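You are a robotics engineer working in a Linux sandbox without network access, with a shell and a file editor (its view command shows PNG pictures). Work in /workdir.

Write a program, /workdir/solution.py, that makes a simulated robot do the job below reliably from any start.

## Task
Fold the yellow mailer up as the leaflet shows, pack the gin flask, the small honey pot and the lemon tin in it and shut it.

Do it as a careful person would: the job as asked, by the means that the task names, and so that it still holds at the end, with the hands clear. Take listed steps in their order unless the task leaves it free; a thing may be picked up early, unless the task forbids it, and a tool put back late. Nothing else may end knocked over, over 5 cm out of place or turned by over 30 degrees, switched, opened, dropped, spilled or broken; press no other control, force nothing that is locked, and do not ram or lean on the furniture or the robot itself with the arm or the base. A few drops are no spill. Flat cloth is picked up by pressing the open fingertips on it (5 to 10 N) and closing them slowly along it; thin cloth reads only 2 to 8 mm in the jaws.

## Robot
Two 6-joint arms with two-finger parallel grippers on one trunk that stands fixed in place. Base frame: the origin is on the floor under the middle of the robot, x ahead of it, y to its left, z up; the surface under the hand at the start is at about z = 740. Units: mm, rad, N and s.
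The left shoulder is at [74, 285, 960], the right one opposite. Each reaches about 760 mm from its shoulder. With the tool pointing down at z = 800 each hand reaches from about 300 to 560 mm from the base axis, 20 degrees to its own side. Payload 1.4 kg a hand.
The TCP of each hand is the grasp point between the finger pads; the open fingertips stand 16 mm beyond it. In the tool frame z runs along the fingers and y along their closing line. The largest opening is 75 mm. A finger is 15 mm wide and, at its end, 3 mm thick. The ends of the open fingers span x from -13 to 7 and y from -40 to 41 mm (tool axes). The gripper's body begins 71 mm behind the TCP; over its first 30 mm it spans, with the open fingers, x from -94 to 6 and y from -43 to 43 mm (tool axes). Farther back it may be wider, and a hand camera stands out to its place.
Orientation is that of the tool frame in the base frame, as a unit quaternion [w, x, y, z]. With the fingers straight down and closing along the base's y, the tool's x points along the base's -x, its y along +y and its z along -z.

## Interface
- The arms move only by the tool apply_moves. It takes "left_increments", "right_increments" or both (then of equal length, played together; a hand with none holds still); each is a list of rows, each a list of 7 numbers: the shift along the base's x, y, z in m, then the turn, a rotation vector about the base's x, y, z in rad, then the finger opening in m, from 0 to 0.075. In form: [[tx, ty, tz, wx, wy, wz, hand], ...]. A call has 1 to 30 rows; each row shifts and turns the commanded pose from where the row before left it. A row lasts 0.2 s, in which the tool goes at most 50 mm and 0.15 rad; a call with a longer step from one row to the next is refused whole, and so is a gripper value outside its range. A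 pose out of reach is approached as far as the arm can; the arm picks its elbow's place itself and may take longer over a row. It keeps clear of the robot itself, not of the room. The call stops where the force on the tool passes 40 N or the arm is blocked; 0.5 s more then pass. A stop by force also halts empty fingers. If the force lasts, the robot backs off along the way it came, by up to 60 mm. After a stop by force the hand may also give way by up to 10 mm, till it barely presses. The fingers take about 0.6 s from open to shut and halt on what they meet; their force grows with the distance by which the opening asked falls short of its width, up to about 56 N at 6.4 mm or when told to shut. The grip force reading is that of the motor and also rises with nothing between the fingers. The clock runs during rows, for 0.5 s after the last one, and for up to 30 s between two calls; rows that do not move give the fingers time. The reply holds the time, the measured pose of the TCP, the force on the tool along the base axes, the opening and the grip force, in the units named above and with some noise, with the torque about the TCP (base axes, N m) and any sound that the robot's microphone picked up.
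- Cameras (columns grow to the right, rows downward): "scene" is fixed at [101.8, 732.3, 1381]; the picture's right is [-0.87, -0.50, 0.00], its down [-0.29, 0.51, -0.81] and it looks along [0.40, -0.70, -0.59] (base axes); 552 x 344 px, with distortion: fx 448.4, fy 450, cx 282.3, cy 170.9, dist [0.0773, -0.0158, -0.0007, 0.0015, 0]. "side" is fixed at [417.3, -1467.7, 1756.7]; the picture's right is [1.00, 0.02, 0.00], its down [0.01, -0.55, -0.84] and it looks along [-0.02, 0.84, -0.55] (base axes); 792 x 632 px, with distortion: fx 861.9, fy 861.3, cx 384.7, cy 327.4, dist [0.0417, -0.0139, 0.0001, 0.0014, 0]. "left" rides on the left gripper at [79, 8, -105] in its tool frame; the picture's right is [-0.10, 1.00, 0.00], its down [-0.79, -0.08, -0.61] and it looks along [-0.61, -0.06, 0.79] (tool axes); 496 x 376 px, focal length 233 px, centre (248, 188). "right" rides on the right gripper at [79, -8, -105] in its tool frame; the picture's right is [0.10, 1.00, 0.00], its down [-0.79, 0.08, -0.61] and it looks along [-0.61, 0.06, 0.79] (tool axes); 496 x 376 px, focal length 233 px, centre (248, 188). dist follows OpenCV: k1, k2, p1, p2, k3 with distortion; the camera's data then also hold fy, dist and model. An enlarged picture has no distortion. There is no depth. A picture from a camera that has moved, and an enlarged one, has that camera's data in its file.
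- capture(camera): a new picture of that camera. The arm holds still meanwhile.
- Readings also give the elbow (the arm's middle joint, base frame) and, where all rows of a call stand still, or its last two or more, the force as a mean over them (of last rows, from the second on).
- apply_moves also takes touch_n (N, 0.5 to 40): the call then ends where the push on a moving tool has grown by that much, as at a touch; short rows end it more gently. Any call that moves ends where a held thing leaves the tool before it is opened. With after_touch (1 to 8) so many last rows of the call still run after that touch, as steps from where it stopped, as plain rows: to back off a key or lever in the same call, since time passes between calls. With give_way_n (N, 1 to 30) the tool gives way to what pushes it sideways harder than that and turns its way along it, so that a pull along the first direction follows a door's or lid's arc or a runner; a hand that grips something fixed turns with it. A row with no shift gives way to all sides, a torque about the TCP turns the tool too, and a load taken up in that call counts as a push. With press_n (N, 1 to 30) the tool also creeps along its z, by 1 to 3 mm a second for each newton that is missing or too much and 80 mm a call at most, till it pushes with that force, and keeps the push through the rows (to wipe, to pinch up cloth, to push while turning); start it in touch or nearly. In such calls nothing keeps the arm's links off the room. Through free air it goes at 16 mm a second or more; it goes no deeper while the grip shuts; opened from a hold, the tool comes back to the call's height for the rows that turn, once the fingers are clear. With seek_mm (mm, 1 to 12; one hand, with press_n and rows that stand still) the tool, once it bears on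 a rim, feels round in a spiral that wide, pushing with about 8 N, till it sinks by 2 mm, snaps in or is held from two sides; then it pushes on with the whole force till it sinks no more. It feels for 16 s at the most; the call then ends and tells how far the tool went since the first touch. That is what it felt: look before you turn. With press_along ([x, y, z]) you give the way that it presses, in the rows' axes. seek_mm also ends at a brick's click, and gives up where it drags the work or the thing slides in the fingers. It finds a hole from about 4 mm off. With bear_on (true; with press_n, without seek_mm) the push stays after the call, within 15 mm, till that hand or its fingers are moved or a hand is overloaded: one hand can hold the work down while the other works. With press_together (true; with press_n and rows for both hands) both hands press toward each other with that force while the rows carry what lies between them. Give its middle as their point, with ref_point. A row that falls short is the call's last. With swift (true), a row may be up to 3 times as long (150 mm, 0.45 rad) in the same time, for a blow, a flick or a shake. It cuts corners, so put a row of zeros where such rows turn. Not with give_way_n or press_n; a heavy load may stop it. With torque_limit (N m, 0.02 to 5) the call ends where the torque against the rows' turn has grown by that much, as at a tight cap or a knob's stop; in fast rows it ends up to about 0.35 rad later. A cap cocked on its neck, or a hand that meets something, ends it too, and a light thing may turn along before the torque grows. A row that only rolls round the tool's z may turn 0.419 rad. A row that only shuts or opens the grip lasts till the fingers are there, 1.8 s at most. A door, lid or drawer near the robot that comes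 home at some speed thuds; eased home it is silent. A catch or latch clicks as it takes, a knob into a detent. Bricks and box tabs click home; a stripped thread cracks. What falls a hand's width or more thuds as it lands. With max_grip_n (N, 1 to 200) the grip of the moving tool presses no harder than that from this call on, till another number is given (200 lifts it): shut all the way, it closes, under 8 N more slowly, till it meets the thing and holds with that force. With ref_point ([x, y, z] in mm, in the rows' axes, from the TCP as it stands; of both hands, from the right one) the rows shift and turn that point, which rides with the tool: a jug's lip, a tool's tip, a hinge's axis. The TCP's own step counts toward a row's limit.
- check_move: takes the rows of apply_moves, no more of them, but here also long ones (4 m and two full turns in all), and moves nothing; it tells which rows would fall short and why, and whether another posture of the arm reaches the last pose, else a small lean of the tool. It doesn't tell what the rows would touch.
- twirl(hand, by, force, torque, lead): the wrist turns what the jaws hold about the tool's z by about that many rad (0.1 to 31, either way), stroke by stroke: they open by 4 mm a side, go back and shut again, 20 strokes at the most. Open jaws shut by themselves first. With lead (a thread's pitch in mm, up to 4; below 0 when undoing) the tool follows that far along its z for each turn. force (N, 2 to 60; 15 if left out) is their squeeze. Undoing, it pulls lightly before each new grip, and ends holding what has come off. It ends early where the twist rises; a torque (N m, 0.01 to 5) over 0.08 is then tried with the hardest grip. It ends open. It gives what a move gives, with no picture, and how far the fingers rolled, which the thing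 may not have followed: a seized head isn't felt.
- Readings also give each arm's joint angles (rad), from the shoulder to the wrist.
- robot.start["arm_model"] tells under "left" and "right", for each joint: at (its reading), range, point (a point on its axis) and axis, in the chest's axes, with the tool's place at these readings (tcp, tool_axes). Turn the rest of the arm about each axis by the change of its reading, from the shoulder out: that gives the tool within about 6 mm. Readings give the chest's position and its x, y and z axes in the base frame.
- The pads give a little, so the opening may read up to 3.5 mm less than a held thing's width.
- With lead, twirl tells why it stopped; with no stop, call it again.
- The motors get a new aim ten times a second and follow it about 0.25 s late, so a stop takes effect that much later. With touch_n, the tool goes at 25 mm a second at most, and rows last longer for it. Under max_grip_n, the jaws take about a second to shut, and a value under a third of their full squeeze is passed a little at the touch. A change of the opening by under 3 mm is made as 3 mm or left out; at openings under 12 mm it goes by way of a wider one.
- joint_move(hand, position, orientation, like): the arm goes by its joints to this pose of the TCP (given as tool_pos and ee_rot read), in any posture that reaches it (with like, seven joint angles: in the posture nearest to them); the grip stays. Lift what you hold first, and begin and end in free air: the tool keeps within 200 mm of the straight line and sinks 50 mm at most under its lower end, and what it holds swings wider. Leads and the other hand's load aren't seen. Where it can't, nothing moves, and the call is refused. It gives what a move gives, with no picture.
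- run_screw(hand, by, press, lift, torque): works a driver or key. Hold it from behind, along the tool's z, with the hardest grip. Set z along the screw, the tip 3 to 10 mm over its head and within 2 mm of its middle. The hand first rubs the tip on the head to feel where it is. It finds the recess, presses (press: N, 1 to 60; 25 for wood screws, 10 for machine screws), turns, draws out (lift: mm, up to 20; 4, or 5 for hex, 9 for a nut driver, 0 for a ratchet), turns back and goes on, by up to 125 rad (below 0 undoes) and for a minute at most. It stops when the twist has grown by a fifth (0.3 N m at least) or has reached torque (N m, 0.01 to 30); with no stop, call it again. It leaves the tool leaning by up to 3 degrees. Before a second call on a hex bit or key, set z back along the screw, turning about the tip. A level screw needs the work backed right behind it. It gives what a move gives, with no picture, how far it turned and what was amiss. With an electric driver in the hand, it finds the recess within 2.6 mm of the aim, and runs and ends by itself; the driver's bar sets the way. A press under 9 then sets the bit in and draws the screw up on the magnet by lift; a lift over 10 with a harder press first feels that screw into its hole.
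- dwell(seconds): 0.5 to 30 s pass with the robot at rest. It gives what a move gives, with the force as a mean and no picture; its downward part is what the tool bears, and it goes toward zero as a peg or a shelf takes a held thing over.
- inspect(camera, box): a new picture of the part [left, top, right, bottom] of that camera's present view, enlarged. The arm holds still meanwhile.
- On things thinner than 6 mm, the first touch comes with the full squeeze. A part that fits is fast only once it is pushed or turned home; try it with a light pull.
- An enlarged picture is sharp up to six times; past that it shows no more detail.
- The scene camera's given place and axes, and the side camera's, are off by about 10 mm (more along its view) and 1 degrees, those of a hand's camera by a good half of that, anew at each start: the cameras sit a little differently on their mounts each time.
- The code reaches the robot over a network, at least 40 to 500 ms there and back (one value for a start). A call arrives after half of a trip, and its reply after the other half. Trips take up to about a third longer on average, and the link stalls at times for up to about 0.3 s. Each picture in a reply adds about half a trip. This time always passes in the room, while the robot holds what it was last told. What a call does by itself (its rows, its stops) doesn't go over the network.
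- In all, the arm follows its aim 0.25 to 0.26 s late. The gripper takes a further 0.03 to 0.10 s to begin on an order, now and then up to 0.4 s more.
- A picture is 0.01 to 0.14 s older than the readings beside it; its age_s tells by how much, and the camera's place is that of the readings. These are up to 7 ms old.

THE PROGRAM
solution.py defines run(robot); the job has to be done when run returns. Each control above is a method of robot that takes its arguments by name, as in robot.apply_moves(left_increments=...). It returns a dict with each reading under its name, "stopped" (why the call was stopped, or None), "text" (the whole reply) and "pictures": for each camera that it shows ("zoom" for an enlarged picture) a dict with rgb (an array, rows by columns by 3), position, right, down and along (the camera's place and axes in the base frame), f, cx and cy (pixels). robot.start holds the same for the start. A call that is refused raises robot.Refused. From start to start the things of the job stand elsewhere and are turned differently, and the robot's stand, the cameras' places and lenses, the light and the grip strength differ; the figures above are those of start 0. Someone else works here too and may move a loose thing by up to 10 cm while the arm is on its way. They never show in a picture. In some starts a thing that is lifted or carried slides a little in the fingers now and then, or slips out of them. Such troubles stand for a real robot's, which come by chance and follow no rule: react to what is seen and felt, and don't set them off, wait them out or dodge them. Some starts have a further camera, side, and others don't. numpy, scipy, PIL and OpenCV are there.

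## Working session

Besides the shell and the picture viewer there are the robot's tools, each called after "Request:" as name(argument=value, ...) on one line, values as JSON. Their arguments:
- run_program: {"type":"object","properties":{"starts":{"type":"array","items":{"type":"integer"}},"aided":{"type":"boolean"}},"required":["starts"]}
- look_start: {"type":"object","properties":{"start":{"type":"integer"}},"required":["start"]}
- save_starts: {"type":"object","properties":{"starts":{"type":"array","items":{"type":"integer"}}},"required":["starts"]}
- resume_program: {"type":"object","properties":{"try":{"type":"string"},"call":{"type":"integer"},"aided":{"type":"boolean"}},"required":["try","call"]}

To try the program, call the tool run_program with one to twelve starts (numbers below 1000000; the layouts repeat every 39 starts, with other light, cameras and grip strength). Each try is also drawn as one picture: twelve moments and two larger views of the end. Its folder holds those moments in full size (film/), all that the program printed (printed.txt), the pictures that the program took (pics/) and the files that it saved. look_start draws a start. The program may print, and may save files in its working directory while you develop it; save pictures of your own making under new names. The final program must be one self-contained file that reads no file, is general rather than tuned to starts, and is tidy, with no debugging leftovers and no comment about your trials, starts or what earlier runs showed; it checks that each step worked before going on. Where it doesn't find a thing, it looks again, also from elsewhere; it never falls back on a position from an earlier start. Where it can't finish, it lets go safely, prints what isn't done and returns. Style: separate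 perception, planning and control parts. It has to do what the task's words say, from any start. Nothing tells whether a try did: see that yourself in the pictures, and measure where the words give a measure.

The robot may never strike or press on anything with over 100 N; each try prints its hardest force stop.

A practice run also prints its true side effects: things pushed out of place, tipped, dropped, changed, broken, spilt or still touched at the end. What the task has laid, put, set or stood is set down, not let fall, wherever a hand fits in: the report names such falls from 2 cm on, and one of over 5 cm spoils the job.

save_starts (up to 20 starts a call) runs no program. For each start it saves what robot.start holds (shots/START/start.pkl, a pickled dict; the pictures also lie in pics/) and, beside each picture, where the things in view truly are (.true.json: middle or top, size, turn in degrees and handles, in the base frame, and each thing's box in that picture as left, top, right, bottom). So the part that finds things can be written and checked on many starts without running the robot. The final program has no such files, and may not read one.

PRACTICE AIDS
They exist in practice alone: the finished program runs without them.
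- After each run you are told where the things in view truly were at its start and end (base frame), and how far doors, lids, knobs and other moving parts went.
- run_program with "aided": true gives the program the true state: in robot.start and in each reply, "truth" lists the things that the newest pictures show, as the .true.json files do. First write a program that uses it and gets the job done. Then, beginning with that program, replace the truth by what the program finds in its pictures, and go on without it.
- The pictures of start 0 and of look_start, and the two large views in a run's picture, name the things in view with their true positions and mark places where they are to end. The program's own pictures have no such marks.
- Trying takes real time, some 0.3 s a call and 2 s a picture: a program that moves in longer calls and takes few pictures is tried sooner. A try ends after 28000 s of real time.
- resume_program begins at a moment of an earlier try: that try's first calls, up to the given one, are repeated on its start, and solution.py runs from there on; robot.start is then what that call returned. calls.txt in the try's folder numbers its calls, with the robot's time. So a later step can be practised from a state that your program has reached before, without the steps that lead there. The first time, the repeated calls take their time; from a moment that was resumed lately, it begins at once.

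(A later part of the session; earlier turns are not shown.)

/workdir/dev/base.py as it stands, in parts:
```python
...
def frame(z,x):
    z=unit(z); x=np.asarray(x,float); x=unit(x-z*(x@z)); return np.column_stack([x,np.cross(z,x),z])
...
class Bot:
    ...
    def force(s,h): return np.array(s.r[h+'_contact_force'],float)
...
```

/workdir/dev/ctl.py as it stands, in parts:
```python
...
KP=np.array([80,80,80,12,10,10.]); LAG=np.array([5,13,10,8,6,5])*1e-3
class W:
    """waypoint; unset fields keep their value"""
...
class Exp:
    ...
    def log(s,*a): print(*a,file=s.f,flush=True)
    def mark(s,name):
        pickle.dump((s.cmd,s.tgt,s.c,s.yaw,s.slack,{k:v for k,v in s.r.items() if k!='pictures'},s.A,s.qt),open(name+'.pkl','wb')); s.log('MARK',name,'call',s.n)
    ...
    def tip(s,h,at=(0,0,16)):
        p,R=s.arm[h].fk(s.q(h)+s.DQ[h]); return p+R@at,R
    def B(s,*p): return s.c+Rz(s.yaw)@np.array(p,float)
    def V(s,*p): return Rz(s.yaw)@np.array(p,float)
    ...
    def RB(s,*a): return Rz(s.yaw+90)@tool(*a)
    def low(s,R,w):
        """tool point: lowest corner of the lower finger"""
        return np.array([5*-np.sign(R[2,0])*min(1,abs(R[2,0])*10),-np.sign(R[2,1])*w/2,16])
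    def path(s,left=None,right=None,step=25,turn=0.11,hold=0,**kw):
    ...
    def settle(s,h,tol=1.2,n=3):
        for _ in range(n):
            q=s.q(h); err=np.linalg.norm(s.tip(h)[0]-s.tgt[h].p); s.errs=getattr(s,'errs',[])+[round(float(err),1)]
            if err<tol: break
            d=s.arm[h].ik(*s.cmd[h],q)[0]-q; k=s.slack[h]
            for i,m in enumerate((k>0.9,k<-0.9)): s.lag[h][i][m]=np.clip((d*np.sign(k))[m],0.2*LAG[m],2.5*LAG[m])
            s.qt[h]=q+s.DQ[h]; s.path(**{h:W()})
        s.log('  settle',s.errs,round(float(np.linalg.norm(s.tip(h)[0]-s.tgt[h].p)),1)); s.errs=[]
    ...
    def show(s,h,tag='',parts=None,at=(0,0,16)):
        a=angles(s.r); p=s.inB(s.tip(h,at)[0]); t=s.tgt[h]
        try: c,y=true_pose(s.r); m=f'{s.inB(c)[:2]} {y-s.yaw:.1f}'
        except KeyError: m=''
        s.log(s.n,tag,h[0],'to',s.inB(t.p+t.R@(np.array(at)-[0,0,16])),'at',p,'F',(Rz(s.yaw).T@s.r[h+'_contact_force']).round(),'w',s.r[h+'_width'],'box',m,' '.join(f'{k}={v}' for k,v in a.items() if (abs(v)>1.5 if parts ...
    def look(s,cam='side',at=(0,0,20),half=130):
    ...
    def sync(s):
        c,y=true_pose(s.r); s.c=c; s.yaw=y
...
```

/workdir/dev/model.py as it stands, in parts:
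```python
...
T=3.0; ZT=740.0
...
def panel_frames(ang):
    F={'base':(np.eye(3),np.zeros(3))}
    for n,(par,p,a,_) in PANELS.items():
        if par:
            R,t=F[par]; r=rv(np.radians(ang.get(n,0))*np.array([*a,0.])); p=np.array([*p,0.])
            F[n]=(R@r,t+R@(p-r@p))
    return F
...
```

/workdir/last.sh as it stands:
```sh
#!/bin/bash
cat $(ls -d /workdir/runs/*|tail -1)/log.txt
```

View /workdir/v/a.png

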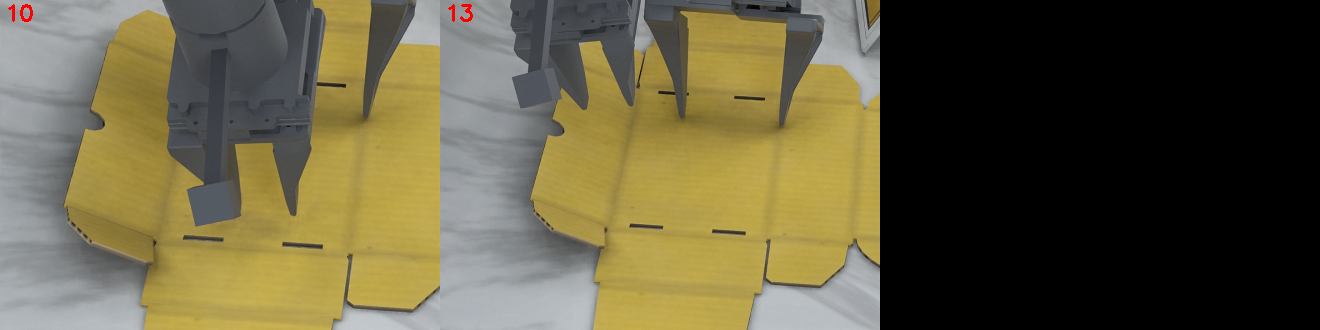

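```bash
cd /workdir; cat > solution.py <<'E'
import sys; sys.path.insert(0,'/workdir/dev')
from ctl import *
@guard
def run(robot):
    e=Exp(robot,'045_start0/end'); B=e.B; V=e.V; e.sync(); P=['front','feR','feL']; X=68
    a=np.array([0,e.low(e.RB(90,0,-10),30)[1],16]); a2=a-[0,0,11]
    def arc(t,r,roll=-25,at=a,f=0,off=1.5):
        t=np.radians(t); return W(B(X,-54-r*np.cos(t)-off*np.sin(t),r*np.sin(t)-off*np.cos(t)),e.RB(90,20,roll),30,at=at,F=V(0,np.cos(t),-np.sin(t))*f)
    e.path(right=[W(B(130,-110,70)),W(B(X,-130,35),e.RB(90,20,-25),30,at=a),arc(16,68,at=a2)]); e.settle('right'); e.show('right','out',P,a2)
    e.path(right=[arc(19,57.2,at=a2),arc(20,57.2,at=a2,f=4)],step=5); e.show('right','under',P,a2)
    e.path(right=[arc(t,57.2,at=a2,f=4) for t in(30,40,50)],step=6); e.show('right',50,P,a2)
    for ts in ((65,80,90),(100,110,120,130),(140,150,160),(165,170),(175,180)):
        e.path(right=[arc(t,np.interp(t,[60,80],[46,42]),np.interp(t,[90,150],[-25,-10])) for t in ts],step=6); e.show('right',ts[-1],P,a)
    e.look('side',(60,-30,20),100)
    e.path(right=[arc(t,42,-15) for t in range(165,70,-10)],step=10); e.show('right','back',P,a)
    e.path(right=W(B(X,-70,85),at=a)); e.show('right','off',P,a); e.look('side',(60,-30,20),120); e.mark('end')
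E
```

```text
(no output)
```

Request:
resume_program(try="045_start0", call=46, aided=true)

```text
start 0: the program ran to its end; ended at 81 s after 12 calls; force stops 0; side effects: kit box is still touched; kit box front is still touched; picture: runs/047_start0/film.png
truly, at the start (base frame, mm): yellow mailer middle [398.0, -63.0, 741.0], turned -98.0 degrees; gin flask middle [425.0, 259.0, 751.0], turned 180.0 degrees; yellow mailer inside top [402.0, -63.0, 743.0], turned -98.0 degrees; small honey pot middle [303.0, -439.0, 756.0], turned 156.0 degrees; lemon tin middle [421.0, -387.0, 749.0], turned 136.0 degrees; yellow mailer left front ear middle [334.0, 62.0, 741.0], turned to -0.0 degrees (shut 90.0, open 0.0); yellow mailer front wall middle [317.0, -50.0, 741.0], turned to 0.0 degrees (shut 90.0, open 0.0); yellow mailer left outer wall middle [416.0, 59.0, 741.0], turned to -0.0 degrees (shut 90.0, open 0.0); yellow mailer left wall top middle [421.0, 91.0, 741.0], turned to 0.0 degrees (shut 90.0, open 0.0); yellow mailer right inner wall middle [371.0, -247.0, 741.0], turned to 0.0 degrees (shut 90.0, open 0.0); yellow mailer right wall top middle [376.0, -216.0, 741.0], turned to 0.0 degrees (shut 90.0, open 0.0); yellow mailer right front ear middle [301.0, -163.0, 741.0], turned to -0.0 degrees (shut 90.0, open 0.0); yellow mailer right outer wall middle [381.0, -184.0, 741.0], turned to -0.0 degrees (shut 90.0, open 0.0); yellow mailer left inner wall middle [426.0, 122.0, 741.0], turned to 0.0 degrees (shut 90.0, open 0.0); yellow mailer left back ear middle [496.0, 38.0, 741.0], turned to 0.0 degrees (shut 90.0, open 0.0); yellow mailer right back ear middle [463.0, -187.0, 741.0], turned to 0.0 degrees (shut 90.0, open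 0.0)
truly, at the end (base frame, mm): yellow mailer middle [417.0, -69.0, 744.0], turned -91.0 degrees; gin flask middle [425.0, 259.0, 751.0], turned 180.0 degrees; yellow mailer inside top [421.0, -69.0, 745.0], turned -91.0 degrees; small honey pot middle [303.0, -439.0, 756.0], turned 156.0 degrees; lemon tin middle [421.0, -387.0, 749.0], turned 136.0 degrees; yellow mailer right front ear middle [341.0, -180.0, 766.0], turned to 20.3 degrees (shut 90.0, open 0.0); yellow mailer left outer wall middle [418.0, 53.0, 742.0], turned to 1.3 degrees (shut 90.0, open 0.0); yellow mailer front wall middle [337.0, -68.0, 757.0], turned to 28.0 degrees (shut 90.0, open 0.0); yellow mailer back wall middle [500.0, -70.0, 744.0], turned to -0.0 degrees (shut 90.0, open 0.0); yellow mailer left back ear middle [499.0, 43.0, 742.0], turned to 1.4 degrees (shut 90.0, open 0.0); yellow mailer left wall top middle [418.0, 86.0, 742.0], turned to 0.0 degrees (shut 90.0, open 0.0); yellow mailer right outer wall middle [415.0, -192.0, 744.0], turned to -4.0 degrees (shut 90.0, open 0.0); yellow mailer left front ear middle [340.0, 46.0, 754.0], turned to 0.7 degrees (shut 90.0, open 0.0); yellow mailer right wall top middle [415.0, -224.0, 743.0], turned to 0.7 degrees (shut 90.0, open 0.0); yellow mailer left inner wall middle [419.0, 117.0, 742.0], turned to 0.0 degrees (shut 90.0, open 0.0); yellow mailer right inner wall middle [414.0, -256.0, 742.0], turned to 0.5 degrees (shut 90.0, open 0.0)
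truly, parts that move: yellow mailer left front ear turns from 90 (shut) to 0 (open) degrees: -0 at the start, -0 to 0.7 on the way, 0.7 at the end; yellow mailer front wall turns from 90 (shut) to 0 (open) degrees: 0 at the start, 0 to 50.9 on the way, 28 at the end; yellow mailer left outer wall turns from 90 (shut) to 0 (open) degrees: -0 at the start, -0 to 1.4 on the way, 1.3 at the end; yellow mailer left wall top turns from 90 (shut) to 0 (open) degrees: 0 at the start, 0 to 0 on the way, 0 at the end; yellow mailer right inner wall turns from 90 (shut) to 0 (open) degrees: 0 at the start, -0.2 to 0.5 on the way, 0.5 at the end; yellow mailer right wall top turns from 90 (shut) to 0 (open) degrees: 0 at the start, 0 to 0.7 on the way, 0.7 at the end; yellow mailer right front ear turns from 90 (shut) to 0 (open) degrees: -0 at the start, -0 to 20.3 on the way, 20.3 at the end; yellow mailer right outer wall turns from 90 (shut) to 0 (open) degrees: -0 at the start, -4 to -0 on the way, -4 at the end
ERR stopped
```

```bash
cd /workdir; ./last.sh
```

```text
  settle [1.5, 0.7] 0.7
2 out r to [  68.  -119.8   17.3] at [  67.8 -119.5   17.9] F [-4.  2. -4.] w 29.9 box [0. 0.] 0.0 feR=20.3 front=18.9 feL=0.7
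3 under r to [  68.  -108.3   18.2] at [  70.7 -106.6   18.4] F [ 1. -5. -2.] w 30.1 box [0. 0.] 0.0 feR=20.3 front=23.4 feL=0.7
4 50 r to [ 68.  -91.9  42.9] at [  74.7 -102.4   34.2] F [-0. -3. -5.] w 30.1 box [0. 0.] 0.0 feR=20.3 front=35.8 feL=0.7
5 90 r to [ 68.  -55.5  42. ] at [ 74.9 -90.2  26.2] F [ 1. -8.  1.] w 30.4 box [0. 0.] 0.0 feR=20.3 front=45.1 feL=0.7
6 130 r to [ 68.  -28.2  33.1] at [ 76.  -87.5  22.8] F [  2. -14.   6.] w 30.8 box [0. 0.] 0.1 feR=20.3 front=50.9 feL=0.7
GAP 8
7 160 r to [ 68.  -15.   15.8] at [ 76.1 -93.1  18. ] F [  3. -18.  15.] w 31.5 box [1.  0.1] 0.6 feR=20.3 front=45.2 feL=0.7
GAP 8
8 170 r to [ 68.  -12.9   8.8] at [ 76.2 -93.1  17.7] F [  4. -19.  20.] w 32.0 box [1.  0.1] 0.5 feR=20.3 front=45.0 feL=0.7
GAP 10
9 180 r to [ 68.  -12.    1.5] at [ 76.4 -92.9  17.5] F [  4. -20.  26.] w 32.0 box [1.  0.1] 0.5 feR=20.3 front=44.9 feL=0.7
GAP 10
TEXT ['stopped in row 7 (right hand): the held thing left the tool; the commanded pose is now the measured one']
```

View /workdir/v/a.png

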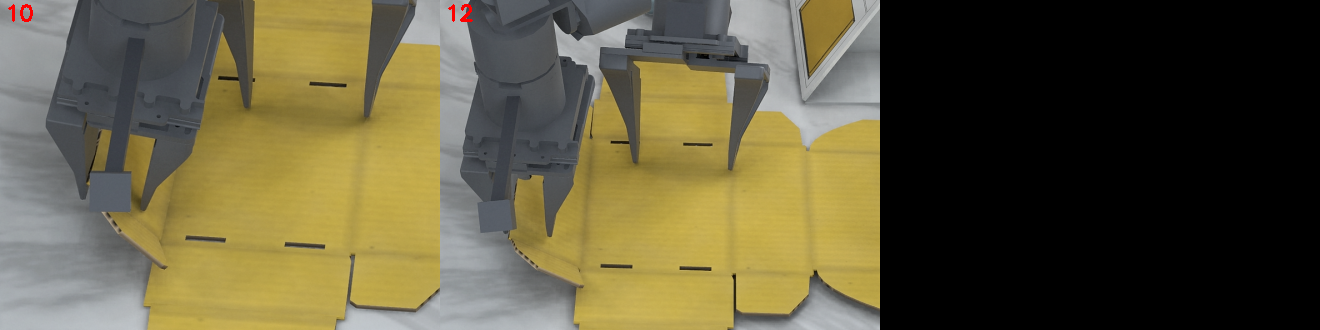

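```bash
cd /workdir; cat >> dev/ctl.py <<'E'
def compl(e,h,at=(0,0,16)):
    A=e.arm[h]; p,R,O,X=A.fk(e.qt[h],True); J=np.cross(X,p+R@at-O).T; return J@np.diag(1/KP)@J.T/1000
def follow(e,h,fn,ts,parts,f=0,fmax=16,gain=0.8,step=6,quiet=False):
    """fn(t)->(W, unit push direction); the push force is adapted to the measured lag"""
    for t in ts:
        w,d=fn(t); F0=np.zeros(3) if w.F is None else w.F; w.F=F0+f*d; at=(0,0,16) if w.at is None else w.at
        e.path(**{h:w},step=step); err=w.p-e.tip(h,at)[0]; c=d@compl(e,h,at)@d
        if not quiet: e.log('   ',e.n,t,'f %.1f'%f,'err',Rz(e.yaw).T@err,'lag %.1f c %.1f'%(err@d,c),' '.join(f'{k}={e.A[k]}' for k in parts))
        f=float(np.clip(f+gain*(err@d)/c,0,fmax))
    return f
E
cat > solution.py <<'E'
import sys; sys.path.insert(0,'/workdir/dev')
from ctl import *
@guard
def run(robot):
    e=Exp(robot,'045_start0/end'); B=e.B; V=e.V; e.sync(); P=['front','feR']; X=68; w=44
    a=np.array([0,e.low(e.RB(90,0,-10),w)[1],16]); a2=a-[0,0,11]
    def arc(t,r,roll=-25,at=a,f=0,off=1.5):
        t=np.radians(t); return W(B(X,-54-r*np.cos(t)-off*np.sin(t),r*np.sin(t)-off*np.cos(t)),e.RB(90,20,roll),w,at=at,F=V(0,np.cos(t),-np.sin(t))*f),V(0,np.sin(t),np.cos(t))
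    e.path(right=[W(B(130,-110,70)),W(B(X,-130,35),e.RB(90,20,-25),w,at=a),arc(16,68,at=a2)[0]]); e.settle('right'); e.show('right','out',P,a2)
    e.path(right=arc(19,57.2,at=a2)[0],step=5); e.show('right','under',P,a2)
    f=follow(e,'right',lambda t:arc(t,57.2,at=a2,f=3),(22,28,36,45,55),P,1)
    f=follow(e,'right',lambda t:arc(t,46,np.interp(t,[90,150],[-25,-10])),(65,77,90,105,120,135,150,160,168,174,180),P,f)
    e.show('right','',P,a); e.look('side',(60,-30,20),100)
    def back(t): x,d=arc(t,46,-15); x.F=d*f*max(0,t-90)/90; return x
    e.path(right=[back(t) for t in range(165,70,-10)],step=10); e.show('right','back',P,a)
    e.path(right=W(B(X,-70,85),at=a)); e.show('right','off',P,a); e.look('side',(60,-30,20),120); e.mark('end')
E
```

```text
(no output)
```

Request:
resume_program(try="045_start0", call=46, aided=true)

```text
start 0: the program ran to its end; ended at 87 s after 22 calls; force stops 0; side effects: kit box is still touched; kit box back is still touched; picture: runs/048_start0/film.png
truly, at the start (base frame, mm): yellow mailer middle [398.0, -63.0, 741.0], turned -98.0 degrees; gin flask middle [425.0, 259.0, 751.0], turned 180.0 degrees; yellow mailer inside top [402.0, -63.0, 743.0], turned -98.0 degrees; small honey pot middle [303.0, -439.0, 756.0], turned 156.0 degrees; lemon tin middle [421.0, -387.0, 749.0], turned 136.0 degrees; yellow mailer left front ear middle [334.0, 62.0, 741.0], turned to -0.0 degrees (shut 90.0, open 0.0); yellow mailer front wall middle [317.0, -50.0, 741.0], turned to 0.0 degrees (shut 90.0, open 0.0); yellow mailer left outer wall middle [416.0, 59.0, 741.0], turned to -0.0 degrees (shut 90.0, open 0.0); yellow mailer left wall top middle [421.0, 91.0, 741.0], turned to 0.0 degrees (shut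 90.0, open 0.0); yellow mailer right inner wall middle [371.0, -247.0, 741.0], turned to 0.0 degrees (shut 90.0, open 0.0); yellow mailer right wall top middle [376.0, -216.0, 741.0], turned to 0.0 degrees (shut 90.0, open 0.0); yellow mailer right front ear middle [301.0, -163.0, 741.0], turned to -0.0 degrees (shut 90.0, open 0.0); yellow mailer right outer wall middle [381.0, -184.0, 741.0], turned to -0.0 degrees (shut 90.0, open 0.0); yellow mailer left inner wall middle [426.0, 122.0, 741.0], turned to 0.0 degrees (shut 90.0, open 0.0); yellow mailer left back ear middle [496.0, 38.0, 741.0], turned to 0.0 degrees (shut 90.0, open 0.0); yellow mailer right back ear middle [463.0, -187.0, 741.0], turned to 0.0 degrees (shut 90.0, open 0.0)
truly, at the end (base frame, mm): yellow mailer middle [413.0, -69.0, 741.0], turned -92.0 degrees; gin flask middle [425.0, 259.0, 751.0], turned 180.0 degrees; yellow mailer inside top [417.0, -69.0, 743.0], turned -92.0 degrees; small honey pot middle [303.0, -439.0, 756.0], turned 156.0 degrees; lemon tin middle [421.0, -387.0, 749.0], turned 136.0 degrees; yellow mailer left outer wall middle [418.0, 54.0, 742.0], turned to 0.6 degrees (shut 90.0, open 0.0); yellow mailer left back ear middle [499.0, 42.0, 742.0], turned to 1.4 degrees (shut 90.0, open 0.0); yellow mailer back wall middle [496.0, -72.0, 741.0], turned to 0.0 degrees (shut 90.0, open 0.0); yellow mailer right front ear middle [345.0, -178.0, 768.0], turned to 19.8 degrees (shut 90.0, open 0.0); yellow mailer left wall top middle [419.0, 86.0, 742.0], turned to -0.0 degrees (shut 90.0, open 0.0); yellow mailer left front ear middle [347.0, 48.0, 764.0], turned to 0.7 degrees (shut 90.0, open 0.0); yellow mailer front wall middle [342.0, -66.0, 764.0], turned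 to 53.1 degrees (shut 90.0, open 0.0); yellow mailer left inner wall middle [420.0, 118.0, 742.0], turned to -0.0 degrees (shut 90.0, open 0.0); yellow mailer right outer wall middle [409.0, -191.0, 741.0], turned to -0.0 degrees (shut 90.0, open 0.0); yellow mailer right wall top middle [407.0, -223.0, 742.0], turned to 0.4 degrees (shut 90.0, open 0.0); yellow mailer left lid wing middle [582.0, 28.0, 742.0], turned to 1.3 degrees (shut 90.0, open 0.0)
truly, parts that move: yellow mailer left front ear turns from 90 (shut) to 0 (open) degrees: -0 at the start, -0 to 0.7 on the way, 0.7 at the end; yellow mailer front wall turns from 90 (shut) to 0 (open) degrees: 0 at the start, 0 to 97.1 on the way, 53.1 at the end; yellow mailer left outer wall turns from 90 (shut) to 0 (open) degrees: -0 at the start, -0 to 0.9 on the way, 0.6 at the end; yellow mailer left wall top turns from 90 (shut) to 0 (open) degrees: 0 at the start, 0 to 0 on the way, -0 at the end; yellow mailer right inner wall turns from 90 (shut) to 0 (open) degrees: 0 at the start, -0.2 to 0 on the way, 0 at the end; yellow mailer right wall top turns from 90 (shut) to 0 (open) degrees: 0 at the start, 0 to 0.4 on the way, 0.4 at the end; yellow mailer right front ear turns from 90 (shut) to 0 (open) degrees: -0 at the start, -0 to 20.3 on the way, 19.8 at the end; yellow mailer right outer wall turns from 90 (shut) to 0 (open) degrees: -0 at the start, -0 to -0 on the way, -0 at the end
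```

```bash
cd /workdir; ./last.sh
```

```text
  settle [1.1] 1.1
1 out r to [  68.  -119.8   17.3] at [  67.5 -120.6   17.1] F [ 2. -3.  3.] w 43.9 box [0. 0.] 0.0 feR=20.3 front=18.9
2 under r to [  68.  -108.6   17.2] at [  67.7 -110.6   15.9] F [ 0. -2. -1.] w 44.2 box [0. 0.] 0.0 feR=20.3 front=18.9
    3 22 f 1.0 err [ 0.  -1.3 -1.6] lag -2.0 c 4.5 front=25.2 feR=20.3
    4 28 f 0.6 err [ 0.1 -1.4 -0.8] lag -1.4 c 5.2 front=30.9 feR=20.3
    5 36 f 0.4 err [-1.   1.8  1.5] lag 2.2 c 6.0 front=34.1 feR=20.3
    6 45 f 0.7 err [-2.4  5.9  3.1] lag 6.4 c 6.8 front=37.5 feR=20.3
    7 55 f 1.5 err [-2.8  9.2  5.1] lag 10.4 c 7.2 front=43.4 feR=20.3
    8 65 f 2.6 err [ 0.6 10.7  3.4] lag 11.2 c 8.0 front=52.8 feR=20.3
    9 77 f 3.7 err [0.7 5.3 1.9] lag 5.6 c 7.5 front=68.5 feR=20.3
    10 90 f 4.4 err [0.5 2.3 0.3] lag 2.3 c 6.3 front=84.3 feR=20.3
    11 105 f 4.6 err [ 0.5  3.7 -0.3] lag 3.7 c 4.9 front=97.1 feR=20.3
    12 120 f 5.2 err [-0.2 16.   4.1] lag 11.8 c 3.4 front=97.0 feR=20.0
    13 135 f 8.0 err [-2.7 26.8  9. ] lag 12.6 c 2.2 front=96.9 feR=19.9
GAP 9
    14 150 f 12.5 err [-8.7 38.1 17.7] lag 3.8 c 1.6 front=89.4 feR=19.8
GAP 7
    15 160 f 14.5 err [-10.6  42.3  16.3] lag -0.8 c 1.4 front=89.2 feR=19.8
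GAP 7
    16 168 f 14.0 err [-10.5  44.9  10.5] lag -1.0 c 1.6 front=89.2 feR=19.8
GAP 9
    17 174 f 13.5 err [-10.4  46.4   5.8] lag -0.9 c 1.9 front=89.3 feR=19.8
    18 180 f 13.1 err [-10.3  47.3   1.1] lag -1.1 c 2.3 front=89.4 feR=19.8
18  r to [68.  -8.   1.5] at [ 78.3 -55.3   0.4] F [ 2. -9. 25.] w 44.4 box [1.  0.1] 0.1 feR=19.8 front=89.4
GAP 8
20 back r to [ 68.  -67.4  44. ] at [ 71.2 -73.1  41.2] F [-1.  3. -2.] w 44.2 box [2.7 4.2] 2.8 feR=19.8 front=63.1
21 off r to [ 68. -70.  85.] at [ 67.2 -71.5  85.1] F [ 2. -0. -4.] w 43.9 box [2.7 4.2] 2.8 feR=19.8 front=53.1
MARK end call 22
```

View /workdir/v/a.png

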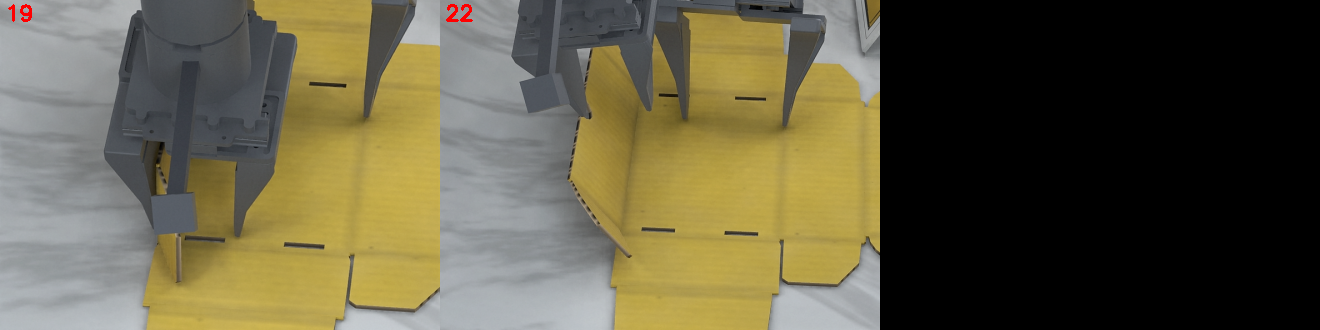

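```bash
cd /workdir; cat >> dev/ctl.py <<'E'
def onpanel(e,name,ang,pt,z,x,**kw):
    """tool pose with the fingertips at pt of a panel (flat coordinates), fingers along z, camera toward x"""
    R,t=panel_frames(ang)[name]; Q=Rz(e.yaw)@R
    return W(e.B(*(R@np.array([*pt,0.][:3])+t)),Q@frame([*z,0][:3],[*x,0][:3]),**kw)
def away(e,h,d,**kw): t=e.tgt[h]; return W(t.p-d*t.R[:,2],**kw)
E
cat > solution.py <<'E'
import sys; sys.path.insert(0,'/workdir/dev')
from ctl import *
@guard
def run(robot):
    e=Exp(robot,'048_start0/end'); B=e.B; V=e.V; e.sync(); P=['front','feR']; X=68; w=44
    def G(f,a,d=0,**kw): return onpanel(e,'feR',{'front':f,'feR':a},(116+d*.34,-88-d*.94),(-.34,.94),(1,0),**kw)
    for tgt in(-10,-25,-40):
        f,a=e.A['front'],e.A['feR']
        e.path(right=[G(f,a,35,w=26),G(f,a)],step=12); e.path(right=W(w=0),hold=3); e.show('right','pinch',P)
        e.path(right=[G(f,x) for x in np.linspace(a,tgt,5)],turn=0.08); e.show('right',tgt,P)
        e.path(right=[G(f,x) for x in np.linspace(tgt,0,3)],turn=0.08); e.path(right=W(w=26),hold=2); e.path(right=G(f,0,35)); e.show('right','off',P); e.sync()
        if e.A['feR']<1.5: break
    e.mark('flat')
    a=np.array([0,e.low(e.RB(90,0,-10),w)[1],16])
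    def arc(t,r,roll=-25,at=a,f=0,off=1.5):
        t=np.radians(t); return W(B(X,-54-r*np.cos(t)-off*np.sin(t),r*np.sin(t)-off*np.cos(t)),e.RB(90,20,roll),w,at=at,F=V(0,np.cos(t),-np.sin(t))*f),V(0,np.sin(t),np.cos(t))
    e.path(right=[arc(45,85)[0],arc(45,46)[0]])
    f=follow(e,'right',lambda t:arc(t,46,np.interp(t,[90,150],[-25,-10])),(58,68,78,90,100,110,120,135,150,160,168,174,180),P,0.5,gain=1.0)
    e.show('right','',P,a); e.look('side',(60,-30,20),100)
    def back(t): x,d=arc(t,46,-15); x.F=d*f*max(0,t-90)/90; return x
    e.path(right=[back(t) for t in range(165,70,-10)],step=10); e.show('right','back',P,a)
    e.path(right=W(B(X,-70,85),at=a)); e.show('right','off',P,a); e.look('side',(60,-30,20),120); e.mark('end')
E
```

```text
(no output)
```

Request:
resume_program(try="048_start0", call=68, aided=true)

```text
start 0: the program ran to its end; ended at 127 s after 30 calls; force stops 0; side effects: kit box is still touched; kit box back is still touched; picture: runs/049_start0/film.png
truly, at the start (base frame, mm): yellow mailer middle [398.0, -63.0, 741.0], turned -98.0 degrees; gin flask middle [425.0, 259.0, 751.0], turned 180.0 degrees; yellow mailer inside top [402.0, -63.0, 743.0], turned -98.0 degrees; small honey pot middle [303.0, -439.0, 756.0], turned 156.0 degrees; lemon tin middle [421.0, -387.0, 749.0], turned 136.0 degrees; yellow mailer left front ear middle [334.0, 62.0, 741.0], turned to -0.0 degrees (shut 90.0, open 0.0); yellow mailer front wall middle [317.0, -50.0, 741.0], turned to 0.0 degrees (shut 90.0, open 0.0); yellow mailer left outer wall middle [416.0, 59.0, 741.0], turned to -0.0 degrees (shut 90.0, open 0.0); yellow mailer left wall top middle [421.0, 91.0, 741.0], turned to 0.0 degrees (shut 90.0, open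 0.0); yellow mailer right inner wall middle [371.0, -247.0, 741.0], turned to 0.0 degrees (shut 90.0, open 0.0); yellow mailer right wall top middle [376.0, -216.0, 741.0], turned to 0.0 degrees (shut 90.0, open 0.0); yellow mailer right front ear middle [301.0, -163.0, 741.0], turned to -0.0 degrees (shut 90.0, open 0.0); yellow mailer right outer wall middle [381.0, -184.0, 741.0], turned to -0.0 degrees (shut 90.0, open 0.0); yellow mailer left inner wall middle [426.0, 122.0, 741.0], turned to 0.0 degrees (shut 90.0, open 0.0); yellow mailer left back ear middle [496.0, 38.0, 741.0], turned to 0.0 degrees (shut 90.0, open 0.0); yellow mailer right back ear middle [463.0, -187.0, 741.0], turned to 0.0 degrees (shut 90.0, open 0.0)
truly, at the end (base frame, mm): yellow mailer middle [417.0, -70.0, 741.0], turned -90.0 degrees; gin flask middle [425.0, 259.0, 751.0], turned 180.0 degrees; yellow mailer inside top [421.0, -70.0, 743.0], turned -90.0 degrees; small honey pot middle [303.0, -439.0, 756.0], turned 156.0 degrees; lemon tin middle [421.0, -387.0, 749.0], turned 136.0 degrees; yellow mailer left outer wall middle [417.0, 53.0, 742.0], turned to 0.6 degrees (shut 90.0, open 0.0); yellow mailer left back ear middle [499.0, 44.0, 742.0], turned to 1.4 degrees (shut 90.0, open 0.0); yellow mailer back wall middle [500.0, -70.0, 741.0], turned to 0.0 degrees (shut 90.0, open 0.0); yellow mailer right front ear middle [349.0, -184.0, 765.0], turned to -0.0 degrees (shut 90.0, open 0.0); yellow mailer left wall top middle [417.0, 85.0, 742.0], turned to -0.0 degrees (shut 90.0, open 0.0); yellow mailer front wall middle [348.0, -70.0, 766.0], turned to 59.4 degrees (shut 90.0, open 0.0); yellow mailer left front ear middle [349.0, 43.0, 765.0], turned to 0.6 degrees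 (shut 90.0, open 0.0); yellow mailer left inner wall middle [417.0, 117.0, 742.0], turned to -0.0 degrees (shut 90.0, open 0.0); yellow mailer right outer wall middle [417.0, -193.0, 741.0], turned to -0.0 degrees (shut 90.0, open 0.0); yellow mailer right wall top middle [417.0, -225.0, 742.0], turned to 0.9 degrees (shut 90.0, open 0.0); yellow mailer left lid wing middle [582.0, 33.0, 742.0], turned to 1.4 degrees (shut 90.0, open 0.0)
truly, parts that move: yellow mailer left front ear turns from 90 (shut) to 0 (open) degrees: -0 at the start, -0 to 0.7 on the way, 0.6 at the end; yellow mailer front wall turns from 90 (shut) to 0 (open) degrees: 0 at the start, 0 to 106.2 on the way, 59.4 at the end; yellow mailer left outer wall turns from 90 (shut) to 0 (open) degrees: -0 at the start, -0 to 2.6 on the way, 0.6 at the end; yellow mailer left wall top turns from 90 (shut) to 0 (open) degrees: 0 at the start, 0 to 0 on the way, -0 at the end; yellow mailer right inner wall turns from 90 (shut) to 0 (open) degrees: 0 at the start, -0.2 to 1 on the way, 0.8 at the end; yellow mailer right wall top turns from 90 (shut) to 0 (open) degrees: 0 at the start, 0 to 1.2 on the way, 0.9 at the end; yellow mailer right front ear turns from 90 (shut) to 0 (open) degrees: -0 at the start, -25.1 to 20.3 on the way, -0 at the end; yellow mailer right outer wall turns from 90 (shut) to 0 (open) degrees: -0 at the start, -5.4 to -0 on the way, -0 at the end
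```

```bash
cd /workdir; ./last.sh
```

```text
2 pinch r to [114.5 -67.4  32.5] at [114.1 -68.5  31.5] F [ 1. -2.  2.] w 2.1 box [0. 0.] 0.0 feR=20.1 front=53.4
3 -10 r to [115.6 -78.   24.5] at [114.9 -79.5  24.9] F [1. 2. 7.] w 2.1 box [0. 0.] 0.0 feR=-8.0 front=52.5
6 off r to [127.9 -94.2  53.5] at [126.5 -95.2  53.2] F [-0.  4. -2.] w 26.0 box [0. 0.] -0.2 feR=1.8 front=53.1
8 pinch r to [116.  -73.8  27.7] at [114.9 -74.6  26.3] F [ 1. -2.  3.] w 2.1 box [0. 0.] 0.0 feR=1.7 front=52.9
9 -25 r to [113.6 -83.2  20.6] at [113.9 -79.3  27.1] F [5. 1. 2.] w 2.1 box [0.9 3. ] 1.4 feR=-25.1 front=50.8
12 off r to [127.9 -94.2  53.5] at [126.2 -94.2  53.7] F [-2.  4. -4.] w 26.0 box [0. 0.] 0.2 feR=-0.0 front=53.1
MARK flat call 12
    14 58 f 0.5 err [-0.1  2.3 -0.2] lag 1.8 c 8.5 front=58.0 feR=-0.0
    15 68 f 0.7 err [0.2 4.9 1.1] lag 5.0 c 8.4 front=63.1 feR=-0.0
    16 78 f 1.3 err [0.2 5.  2.6] lag 5.4 c 7.8 front=70.8 feR=-0.0
    17 90 f 2.0 err [-0.2  5.9  2.8] lag 5.9 c 6.6 front=80.5 feR=-0.0
    18 100 f 2.9 err [-0.3  4.4  1.4] lag 4.1 c 5.6 front=92.0 feR=-0.0
    19 110 f 3.6 err [-0.3  4.1  0.5] lag 3.7 c 4.6 front=102.7 feR=-0.0
    20 120 f 4.4 err [-0.4  9.3 -0. ] lag 8.0 c 3.5 front=106.2 feR=-0.0
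    21 135 f 6.7 err [-0.9 21.9  4.6] lag 12.2 c 2.3 front=106.2 feR=-0.0
    22 150 f 12.1 err [-5.9 36.2 13.3] lag 6.5 c 1.6 front=97.4 feR=-0.0
    23 160 f 16.0 err [-9.5 42.6 16.5] lag -1.0 c 1.4 front=90.0 feR=-0.0
    24 168 f 15.3 err [-9.5 45.1 10.6] lag -1.0 c 1.6 front=90.0 feR=-0.0
    25 174 f 14.7 err [-9.4 46.5  6.1] lag -1.2 c 1.9 front=90.0 feR=-0.0
    26 180 f 14.1 err [-9.4 47.5  1.4] lag -1.4 c 2.4 front=90.0 feR=-0.0
26  r to [68.  -8.   1.5] at [ 77.4 -55.5   0.1] F [  3. -11.  24.] w 44.4 box [-0.  1.] 0.0 feR=-0.0 front=90.0
28 back r to [ 68.  -67.4  44. ] at [ 70.3 -71.9  42.6] F [-2.  5. -1.] w 44.2 box [0.9 4. ] 2.1 feR=-0.0 front=65.7
29 off r to [ 68. -70.  85.] at [ 68.3 -71.   86.1] F [ 0.  0. -2.] w 44.2 box [0.9 4. ] 2.1 feR=-0.0 front=59.4
MARK end call 30
```

View /workdir/v/a.png

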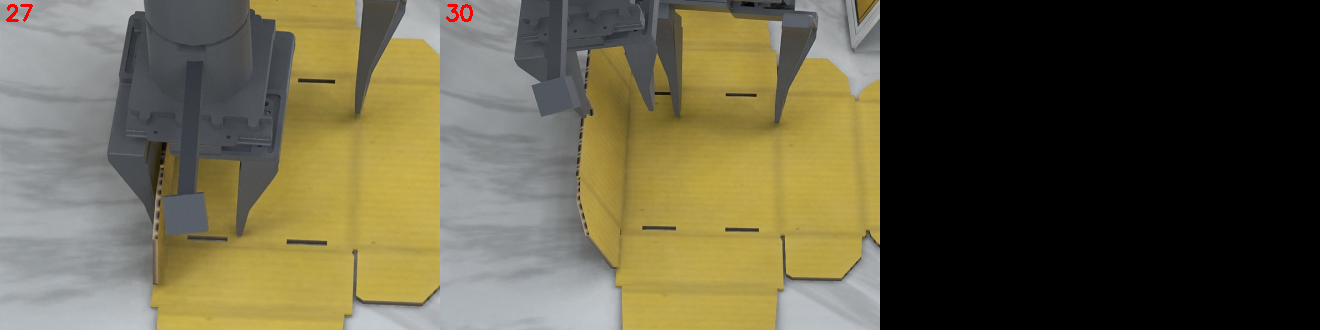

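```bash
cd /workdir
cat runs/032_start0/solution.py; cat runs/032_start0/log.txt | cut -c1-170 | head -30; tail -1 runs/049_start0/calls.txt
```

```text
import sys; sys.path.insert(0,'/workdir/dev')
from ctl import *
@guard
def run(robot):
    e=Exp(robot,'028_start0/held'); B=e.B; V=e.V; P=['front']; X=45
    def arc(t,r,f=0): t=np.radians(t); u=np.array([0,-np.cos(t),np.sin(t)]); return W(B(X,-54,0)+V(*u)*r,F=-V(*u)*f,at=a)
    for roll,F in((12,13),):
        w=36; R=e.RB(90,0,-roll); a=e.low(R,w); e.sync()
        e.path(right=[W(B(X,-125,35),R,w,at=a,F=(0,0,0)),W(B(X,-117,7),at=a)],step=15); e.settle('right')
        e.path(right=[W(B(X,-117,-1),at=a),W(F=V(0,0,-7))],step=3); e.show('right','plant',P,at=a)
        e.path(right=[W(B(X,-111,-1),at=a,F=V(0,8,-7)),W(F=V(0,F,-7))],step=3); e.show('right',(roll,F),P,at=a)
        for fz in(-4,-1): e.path(right=W(F=V(0,F,fz))); e.show('right',fz,P,at=a)
        for t in (1,3,5,7,9,12,15,18,22,26,30,36,44):
            e.path(right=arc(t,57,F),step=1); e.show('right',t,P,at=a)
            if t>4 and e.A['front']<2: break
        e.path(right=W(F=(0,0,0))); e.path(right=arc(t+10,85)); e.show('right','off')
        if e.A['front']>4: break
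    P=['front','feR']
    def arc(t,r,f=0): t=np.radians(t); u=np.array([np.cos(t),0,np.sin(t)]); return W(B(90,-78,0)+V(*u)*r,F=-V(*u)*f,at=a)
    for roll,F in((12,6),(12,10)):
        w=36; R=e.RB(0,0,roll); a=e.low(R,w); e.sync()
        e.path(right=[W(B(152,-78,45),R,w,at=a,F=(0,0,0)),W(B(145,-78,7),at=a)],step=15); e.settle('right')
        e.path(right=[W(B(145,-78,-1),at=a),W(F=V(0,0,-6))],step=3); e.show('right','plant',P,at=a)
        e.path(right=[W(B(139,-78,-1),at=a,F=V(-F,0,-6))],step=3); e.show('right',(roll,F),P,at=a)
        for fz in(-3,0): e.path(right=W(F=V(-F,0,fz))); e.show('right',fz,P,at=a)
        for t in (2,5,8,12,16,20,26,32,40,50):
            e.path(right=arc(t,49,F),step=1.5); e.show('right',t,P,at=a)
            if t>6 and e.A['feR']+e.A['front']<2: break
        e.path(right=W(F=(0,0,0))); e.path(right=arc(t+10,85)); e.show('right','off')
        if e.A['feR']>4: break
    e.look('side'); e.mark('end')
  settle [2.4, 0.6] 0.6
3 plant r to [  45. -117.   -1.] at [  43.9 -118.    -0.4] F [ 2. -1. 11.] w 36.1 box [-0.1  1. ] 0.0 front=-0.0
4 (12, 13) r to [  45. -111.   -1.] at [  48.3 -100.     0.5] F [  5. -11.   5.] w 36.8 box [0.1 6.1] 1.9 front=-0.0
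5 -4 r to [  45. -111.   -1.] at [ 49.4 -98.1   1.2] F [  2. -10.   3.] w 36.8 box [0.  7.1] 2.0 front=0.4
6 -1 r to [  45. -111.   -1.] at [ 50.8 -95.8   2. ] F [  8. -12.   2.] w 36.8 box [-0.3  9.1] 3.0 front=1.1
7 1 r to [  45. -111.    1.] at [ 41.1 -67.7  13.5] F [-0. -1. -4.] w 36.1 box [ 0.6 10.2] 3.3 front=0.4
8 3 r to [  45.  -110.9    3. ] at [ 39.5 -61.1  16.7] F [-3. -1. -4.] w 35.9 box [ 0.6 10.2] 3.3 front=0.4
9 5 r to [  45.  -110.8    5. ] at [ 39.1 -60.4  18.4] F [-1. -2. -4.] w 35.9 box [ 0.6 10.2] 3.3 front=0.4
11 off r to [  45.1 -118.5   25.7] at [  44.5 -115.7   26.5] F [-4.  3. -2.] w 36.1 box [ 0.6 10.2] 3.3 
  settle [1.1] 1.1
13 plant r to [145. -78.  -1.] at [146.5 -79.8  -2.2] F [0. 0. 8.] w 36.1 box [0. 0.] 0.0 feR=0.0 front=0.4
14 (12, 6) r to [139. -78.  -1.] at [137.2 -78.5  -1.8] F [ 7. -4.  6.] w 36.6 box [0. 0.] 0.0 feR=-0.0 front=0.0
15 -3 r to [139. -78.  -1.] at [137.  -78.3  -1.6] F [ 6. -3.  2.] w 36.6 box [0. 0.] 0.0 feR=-0.0 front=0.0
16 0 r to [139. -78.  -1.] at [136.7 -78.1  -1.5] F [ 6. -0.  1.] w 36.8 box [0. 0.] 0.0 feR=-0.0 front=0.0
17 2 r to [139.  -78.    1.7] at [136.7 -78.2   2.9] F [ 5.  2. -4.] w 36.6 box [0. 0.] 0.0 feR=4.7 front=0.0
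18 5 r to [138.8 -78.    4.3] at [136.6 -78.    5.2] F [ 4.  1. -3.] w 36.6 box [0. 0.] 0.0 feR=7.3 front=0.0
19 8 r to [138.5 -78.    6.8] at [136.3 -78.1   6.9] F [ 5.  2. -4.] w 36.6 box [0. 0.] 0.0 feR=9.5 front=0.0
20 12 r to [137.9 -78.   10.2] at [135.8 -78.    9.5] F [ 5. -0. -3.] w 36.6 box [0. 0.] 0.0 feR=12.8 front=0.0
21 16 r to [137.1 -78.   13.5] at [134.9 -78.2  13.5] F [ 6.  1. -3.] w 36.6 box [0. 0.] 0.0 feR=17.4 front=0.0
22 20 r to [136.  -78.   16.8] at [134.3 -78.3  15.7] F [ 5.  0. -2.] w 36.6 box [0. 0.] -0.0 feR=20.1 front=0.0
23 26 r to [134.  -78.   21.5] at [132.2 -78.   20.5] F [ 5.  1. -0.] w 36.6 box [-1.  -0.1] -0.0 feR=26.1 front=0.0
24 32 r to [131.6 -78.   26. ] at [130.5 -78.2  23.9] F [ 4.  0. -1.] w 36.3 box [-1.  -0.1] 0.0 feR=30.4 front=0.0
25 40 r to [127.5 -78.   31.5] at [126.8 -78.   29. ] F [ 6. -0. -2.] w 36.6 box [-1.  -0.1] 0.0 feR=37.5 front=0.0
26 50 r to [121.5 -78.   37.5] at [122.1 -77.9  35.2] F [ 5. -3. -1.] w 36.3 box [-1.  -0.1] 0.0 feR=46.5 front=0.0
28 off r to [114.9 -77.   77.4] at [114.1 -77.6  76.8] F [-1. -1. -2.] w 36.1 box [-1.  -0.1] 0.0 feR=18.9
MARK end call 29
98 127.2 s inspect
```

```bash
cd /workdir; cat > solution.py <<'E'
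import sys; sys.path.insert(0,'/workdir/dev')
from ctl import *
@guard
def run(robot):
    e=Exp(robot,'049_start0/end'); B=e.B; V=e.V; e.sync(); P=['outR','topR','inR']
    w=36; R=e.RB(0,0,12); a=e.low(R,w); F=6
    def arc(t,r,f=0,at=None,roll=12,off=0):
        t=np.radians(t); u=np.array([np.cos(t),0,np.sin(t)]); d=np.array([-u[2],0,u[0]])
        return W(B(*([155,0,0]+u*r-d*off)),e.RB(0,0,roll),w,F=-V(*u)*f,at=a if at is None else at),V(*d)
    e.path(right=[W(B(150,-60,95),F=(0,0,0)),W(B(226,0,45),R,w,at=a),W(B(219,0,7),at=a)],step=25); e.settle('right')
    e.path(right=[W(B(219,0,-1),at=a),W(F=V(0,0,-6))],step=3); e.show('right','plant',P,at=a)
    e.path(right=[W(B(213,0,-1),at=a,F=V(-F,0,-6))],step=3); e.show('right','push',P,at=a)
    e.path(right=W(F=V(-F,0,0)))
    f=follow(e,'right',lambda t:arc(t,58,F),(3,8,14,22,32,44,56,68),P,0,step=2)
    e.path(right=W(F=(0,0,0))); e.path(right=arc(45,80)[0]); e.show('right','off',P); e.mark('scooped')
    t0=sum(e.A[k] for k in P); w=44; a=np.array([0,e.low(R,w)[1],16]); a2=a-[0,0,11]
    e.path(right=[arc(t0-3,70,at=a2,roll=30)[0],arc(t0,58,at=a2,roll=30,off=1.5)[0]],step=8)
    f=follow(e,'right',lambda t:arc(t,58,2,a2,30,1.5),(t0+8,t0+18),P,0.5)
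    f=follow(e,'right',lambda t:arc(t,46,0,a,np.interp(t,[80,150],[30,10]),1.5),(62,75,90,105,120,135,150,165,175,183),P,f)
    e.show('right','',P,a); e.look('side',(140,0,20),90)
    def back(t): x,d=arc(t,46,0,a,15,1.5); x.F=d*f*max(0,t-90)/90; return x
    e.path(right=[back(t) for t in range(165,70,-10)],step=10); e.show('right','back',P,a)
    e.path(right=W(B(175,0,90),at=a)); e.show('right','off',P,a); e.look('side',(120,0,20),120); e.mark('end')
E
```

```text
(no output)
```

Request:
resume_program(try="049_start0", call=98, aided=true)

```text
start 0: the program ran to its end; ended at 174 s after 34 calls; force stops 0; side effects: kit box is still touched; kit box back is still touched; picture: runs/050_start0/film.png
truly, at the start (base frame, mm): yellow mailer middle [398.0, -63.0, 741.0], turned -98.0 degrees; gin flask middle [425.0, 259.0, 751.0], turned 180.0 degrees; yellow mailer inside top [402.0, -63.0, 743.0], turned -98.0 degrees; small honey pot middle [303.0, -439.0, 756.0], turned 156.0 degrees; lemon tin middle [421.0, -387.0, 749.0], turned 136.0 degrees; yellow mailer left front ear middle [334.0, 62.0, 741.0], turned to -0.0 degrees (shut 90.0, open 0.0); yellow mailer front wall middle [317.0, -50.0, 741.0], turned to 0.0 degrees (shut 90.0, open 0.0); yellow mailer left outer wall middle [416.0, 59.0, 741.0], turned to -0.0 degrees (shut 90.0, open 0.0); yellow mailer left wall top middle [421.0, 91.0, 741.0], turned to 0.0 degrees (shut 90.0, open 0.0); yellow mailer right inner wall middle [371.0, -247.0, 741.0], turned to 0.0 degrees (shut 90.0, open 0.0); yellow mailer right wall top middle [376.0, -216.0, 741.0], turned to 0.0 degrees (shut 90.0, open 0.0); yellow mailer right front ear middle [301.0, -163.0, 741.0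], turned to -0.0 degrees (shut 90.0, open 0.0); yellow mailer right outer wall middle [381.0, -184.0, 741.0], turned to -0.0 degrees (shut 90.0, open 0.0); yellow mailer left inner wall middle [426.0, 122.0, 741.0], turned to 0.0 degrees (shut 90.0, open 0.0); yellow mailer left back ear middle [496.0, 38.0, 741.0], turned to 0.0 degrees (shut 90.0, open 0.0); yellow mailer right back ear middle [463.0, -187.0, 741.0], turned to 0.0 degrees (shut 90.0, open 0.0)
truly, at the end (base frame, mm): yellow mailer middle [417.0, -70.0, 741.0], turned -90.0 degrees; gin flask middle [425.0, 259.0, 751.0], turned 180.0 degrees; yellow mailer inside top [421.0, -70.0, 743.0], turned -90.0 degrees; small honey pot middle [303.0, -439.0, 756.0], turned 156.0 degrees; lemon tin middle [421.0, -387.0, 749.0], turned 136.0 degrees; yellow mailer left outer wall middle [417.0, 53.0, 742.0], turned to 0.5 degrees (shut 90.0, open 0.0); yellow mailer right inner wall middle [417.0, -218.0, 777.0], turned to 9.9 degrees (shut 90.0, open 0.0); yellow mailer back wall middle [500.0, -69.0, 741.0], turned to 0.0 degrees (shut 90.0, open 0.0); yellow mailer left back ear middle [498.0, 44.0, 742.0], turned to 1.3 degrees (shut 90.0, open 0.0); yellow mailer left wall top middle [417.0, 85.0, 742.0], turned to -0.0 degrees (shut 90.0, open 0.0); yellow mailer front wall middle [348.0, -70.0, 766.0], turned to 58.8 degrees (shut 90.0, open 0.0); yellow mailer left front ear middle [349.0, 44.0, 765.0], turned to 0.6 degrees (shut 90.0, open 0.0); yellow mailer right wall top middle [417.0, -221.0, 745.0], turned to 86.8 degrees (shut 90.0, open 0.0); yellow mailer right outer wall middle [417.0, -192.0, 741.0], turned to -0.0 degrees (shut 90.0, open 0.0); yellow mailer right front ear middle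 [349.0, -183.0, 765.0], turned to 0.3 degrees (shut 90.0, open 0.0); yellow mailer left inner wall middle [416.0, 117.0, 742.0], turned to -0.0 degrees (shut 90.0, open 0.0)
truly, parts that move: yellow mailer left front ear turns from 90 (shut) to 0 (open) degrees: -0 at the start, -0 to 0.7 on the way, 0.6 at the end; yellow mailer front wall turns from 90 (shut) to 0 (open) degrees: 0 at the start, 0 to 106.2 on the way, 58.8 at the end; yellow mailer left outer wall turns from 90 (shut) to 0 (open) degrees: -0 at the start, -0 to 2.6 on the way, 0.5 at the end; yellow mailer left wall top turns from 90 (shut) to 0 (open) degrees: 0 at the start, 0 to 0 on the way, -0 at the end; yellow mailer right inner wall turns from 90 (shut) to 0 (open) degrees: 0 at the start, -0.2 to 25.7 on the way, 9.9 at the end; yellow mailer right wall top turns from 90 (shut) to 0 (open) degrees: 0 at the start, 0 to 156.6 on the way, 86.8 at the end; yellow mailer right front ear turns from 90 (shut) to 0 (open) degrees: -0 at the start, -25.1 to 20.1 on the way, 0.3 at the end; yellow mailer right outer wall turns from 90 (shut) to 0 (open) degrees: -0 at the start, -5.4 to 2.5 on the way, -0 at the end
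```

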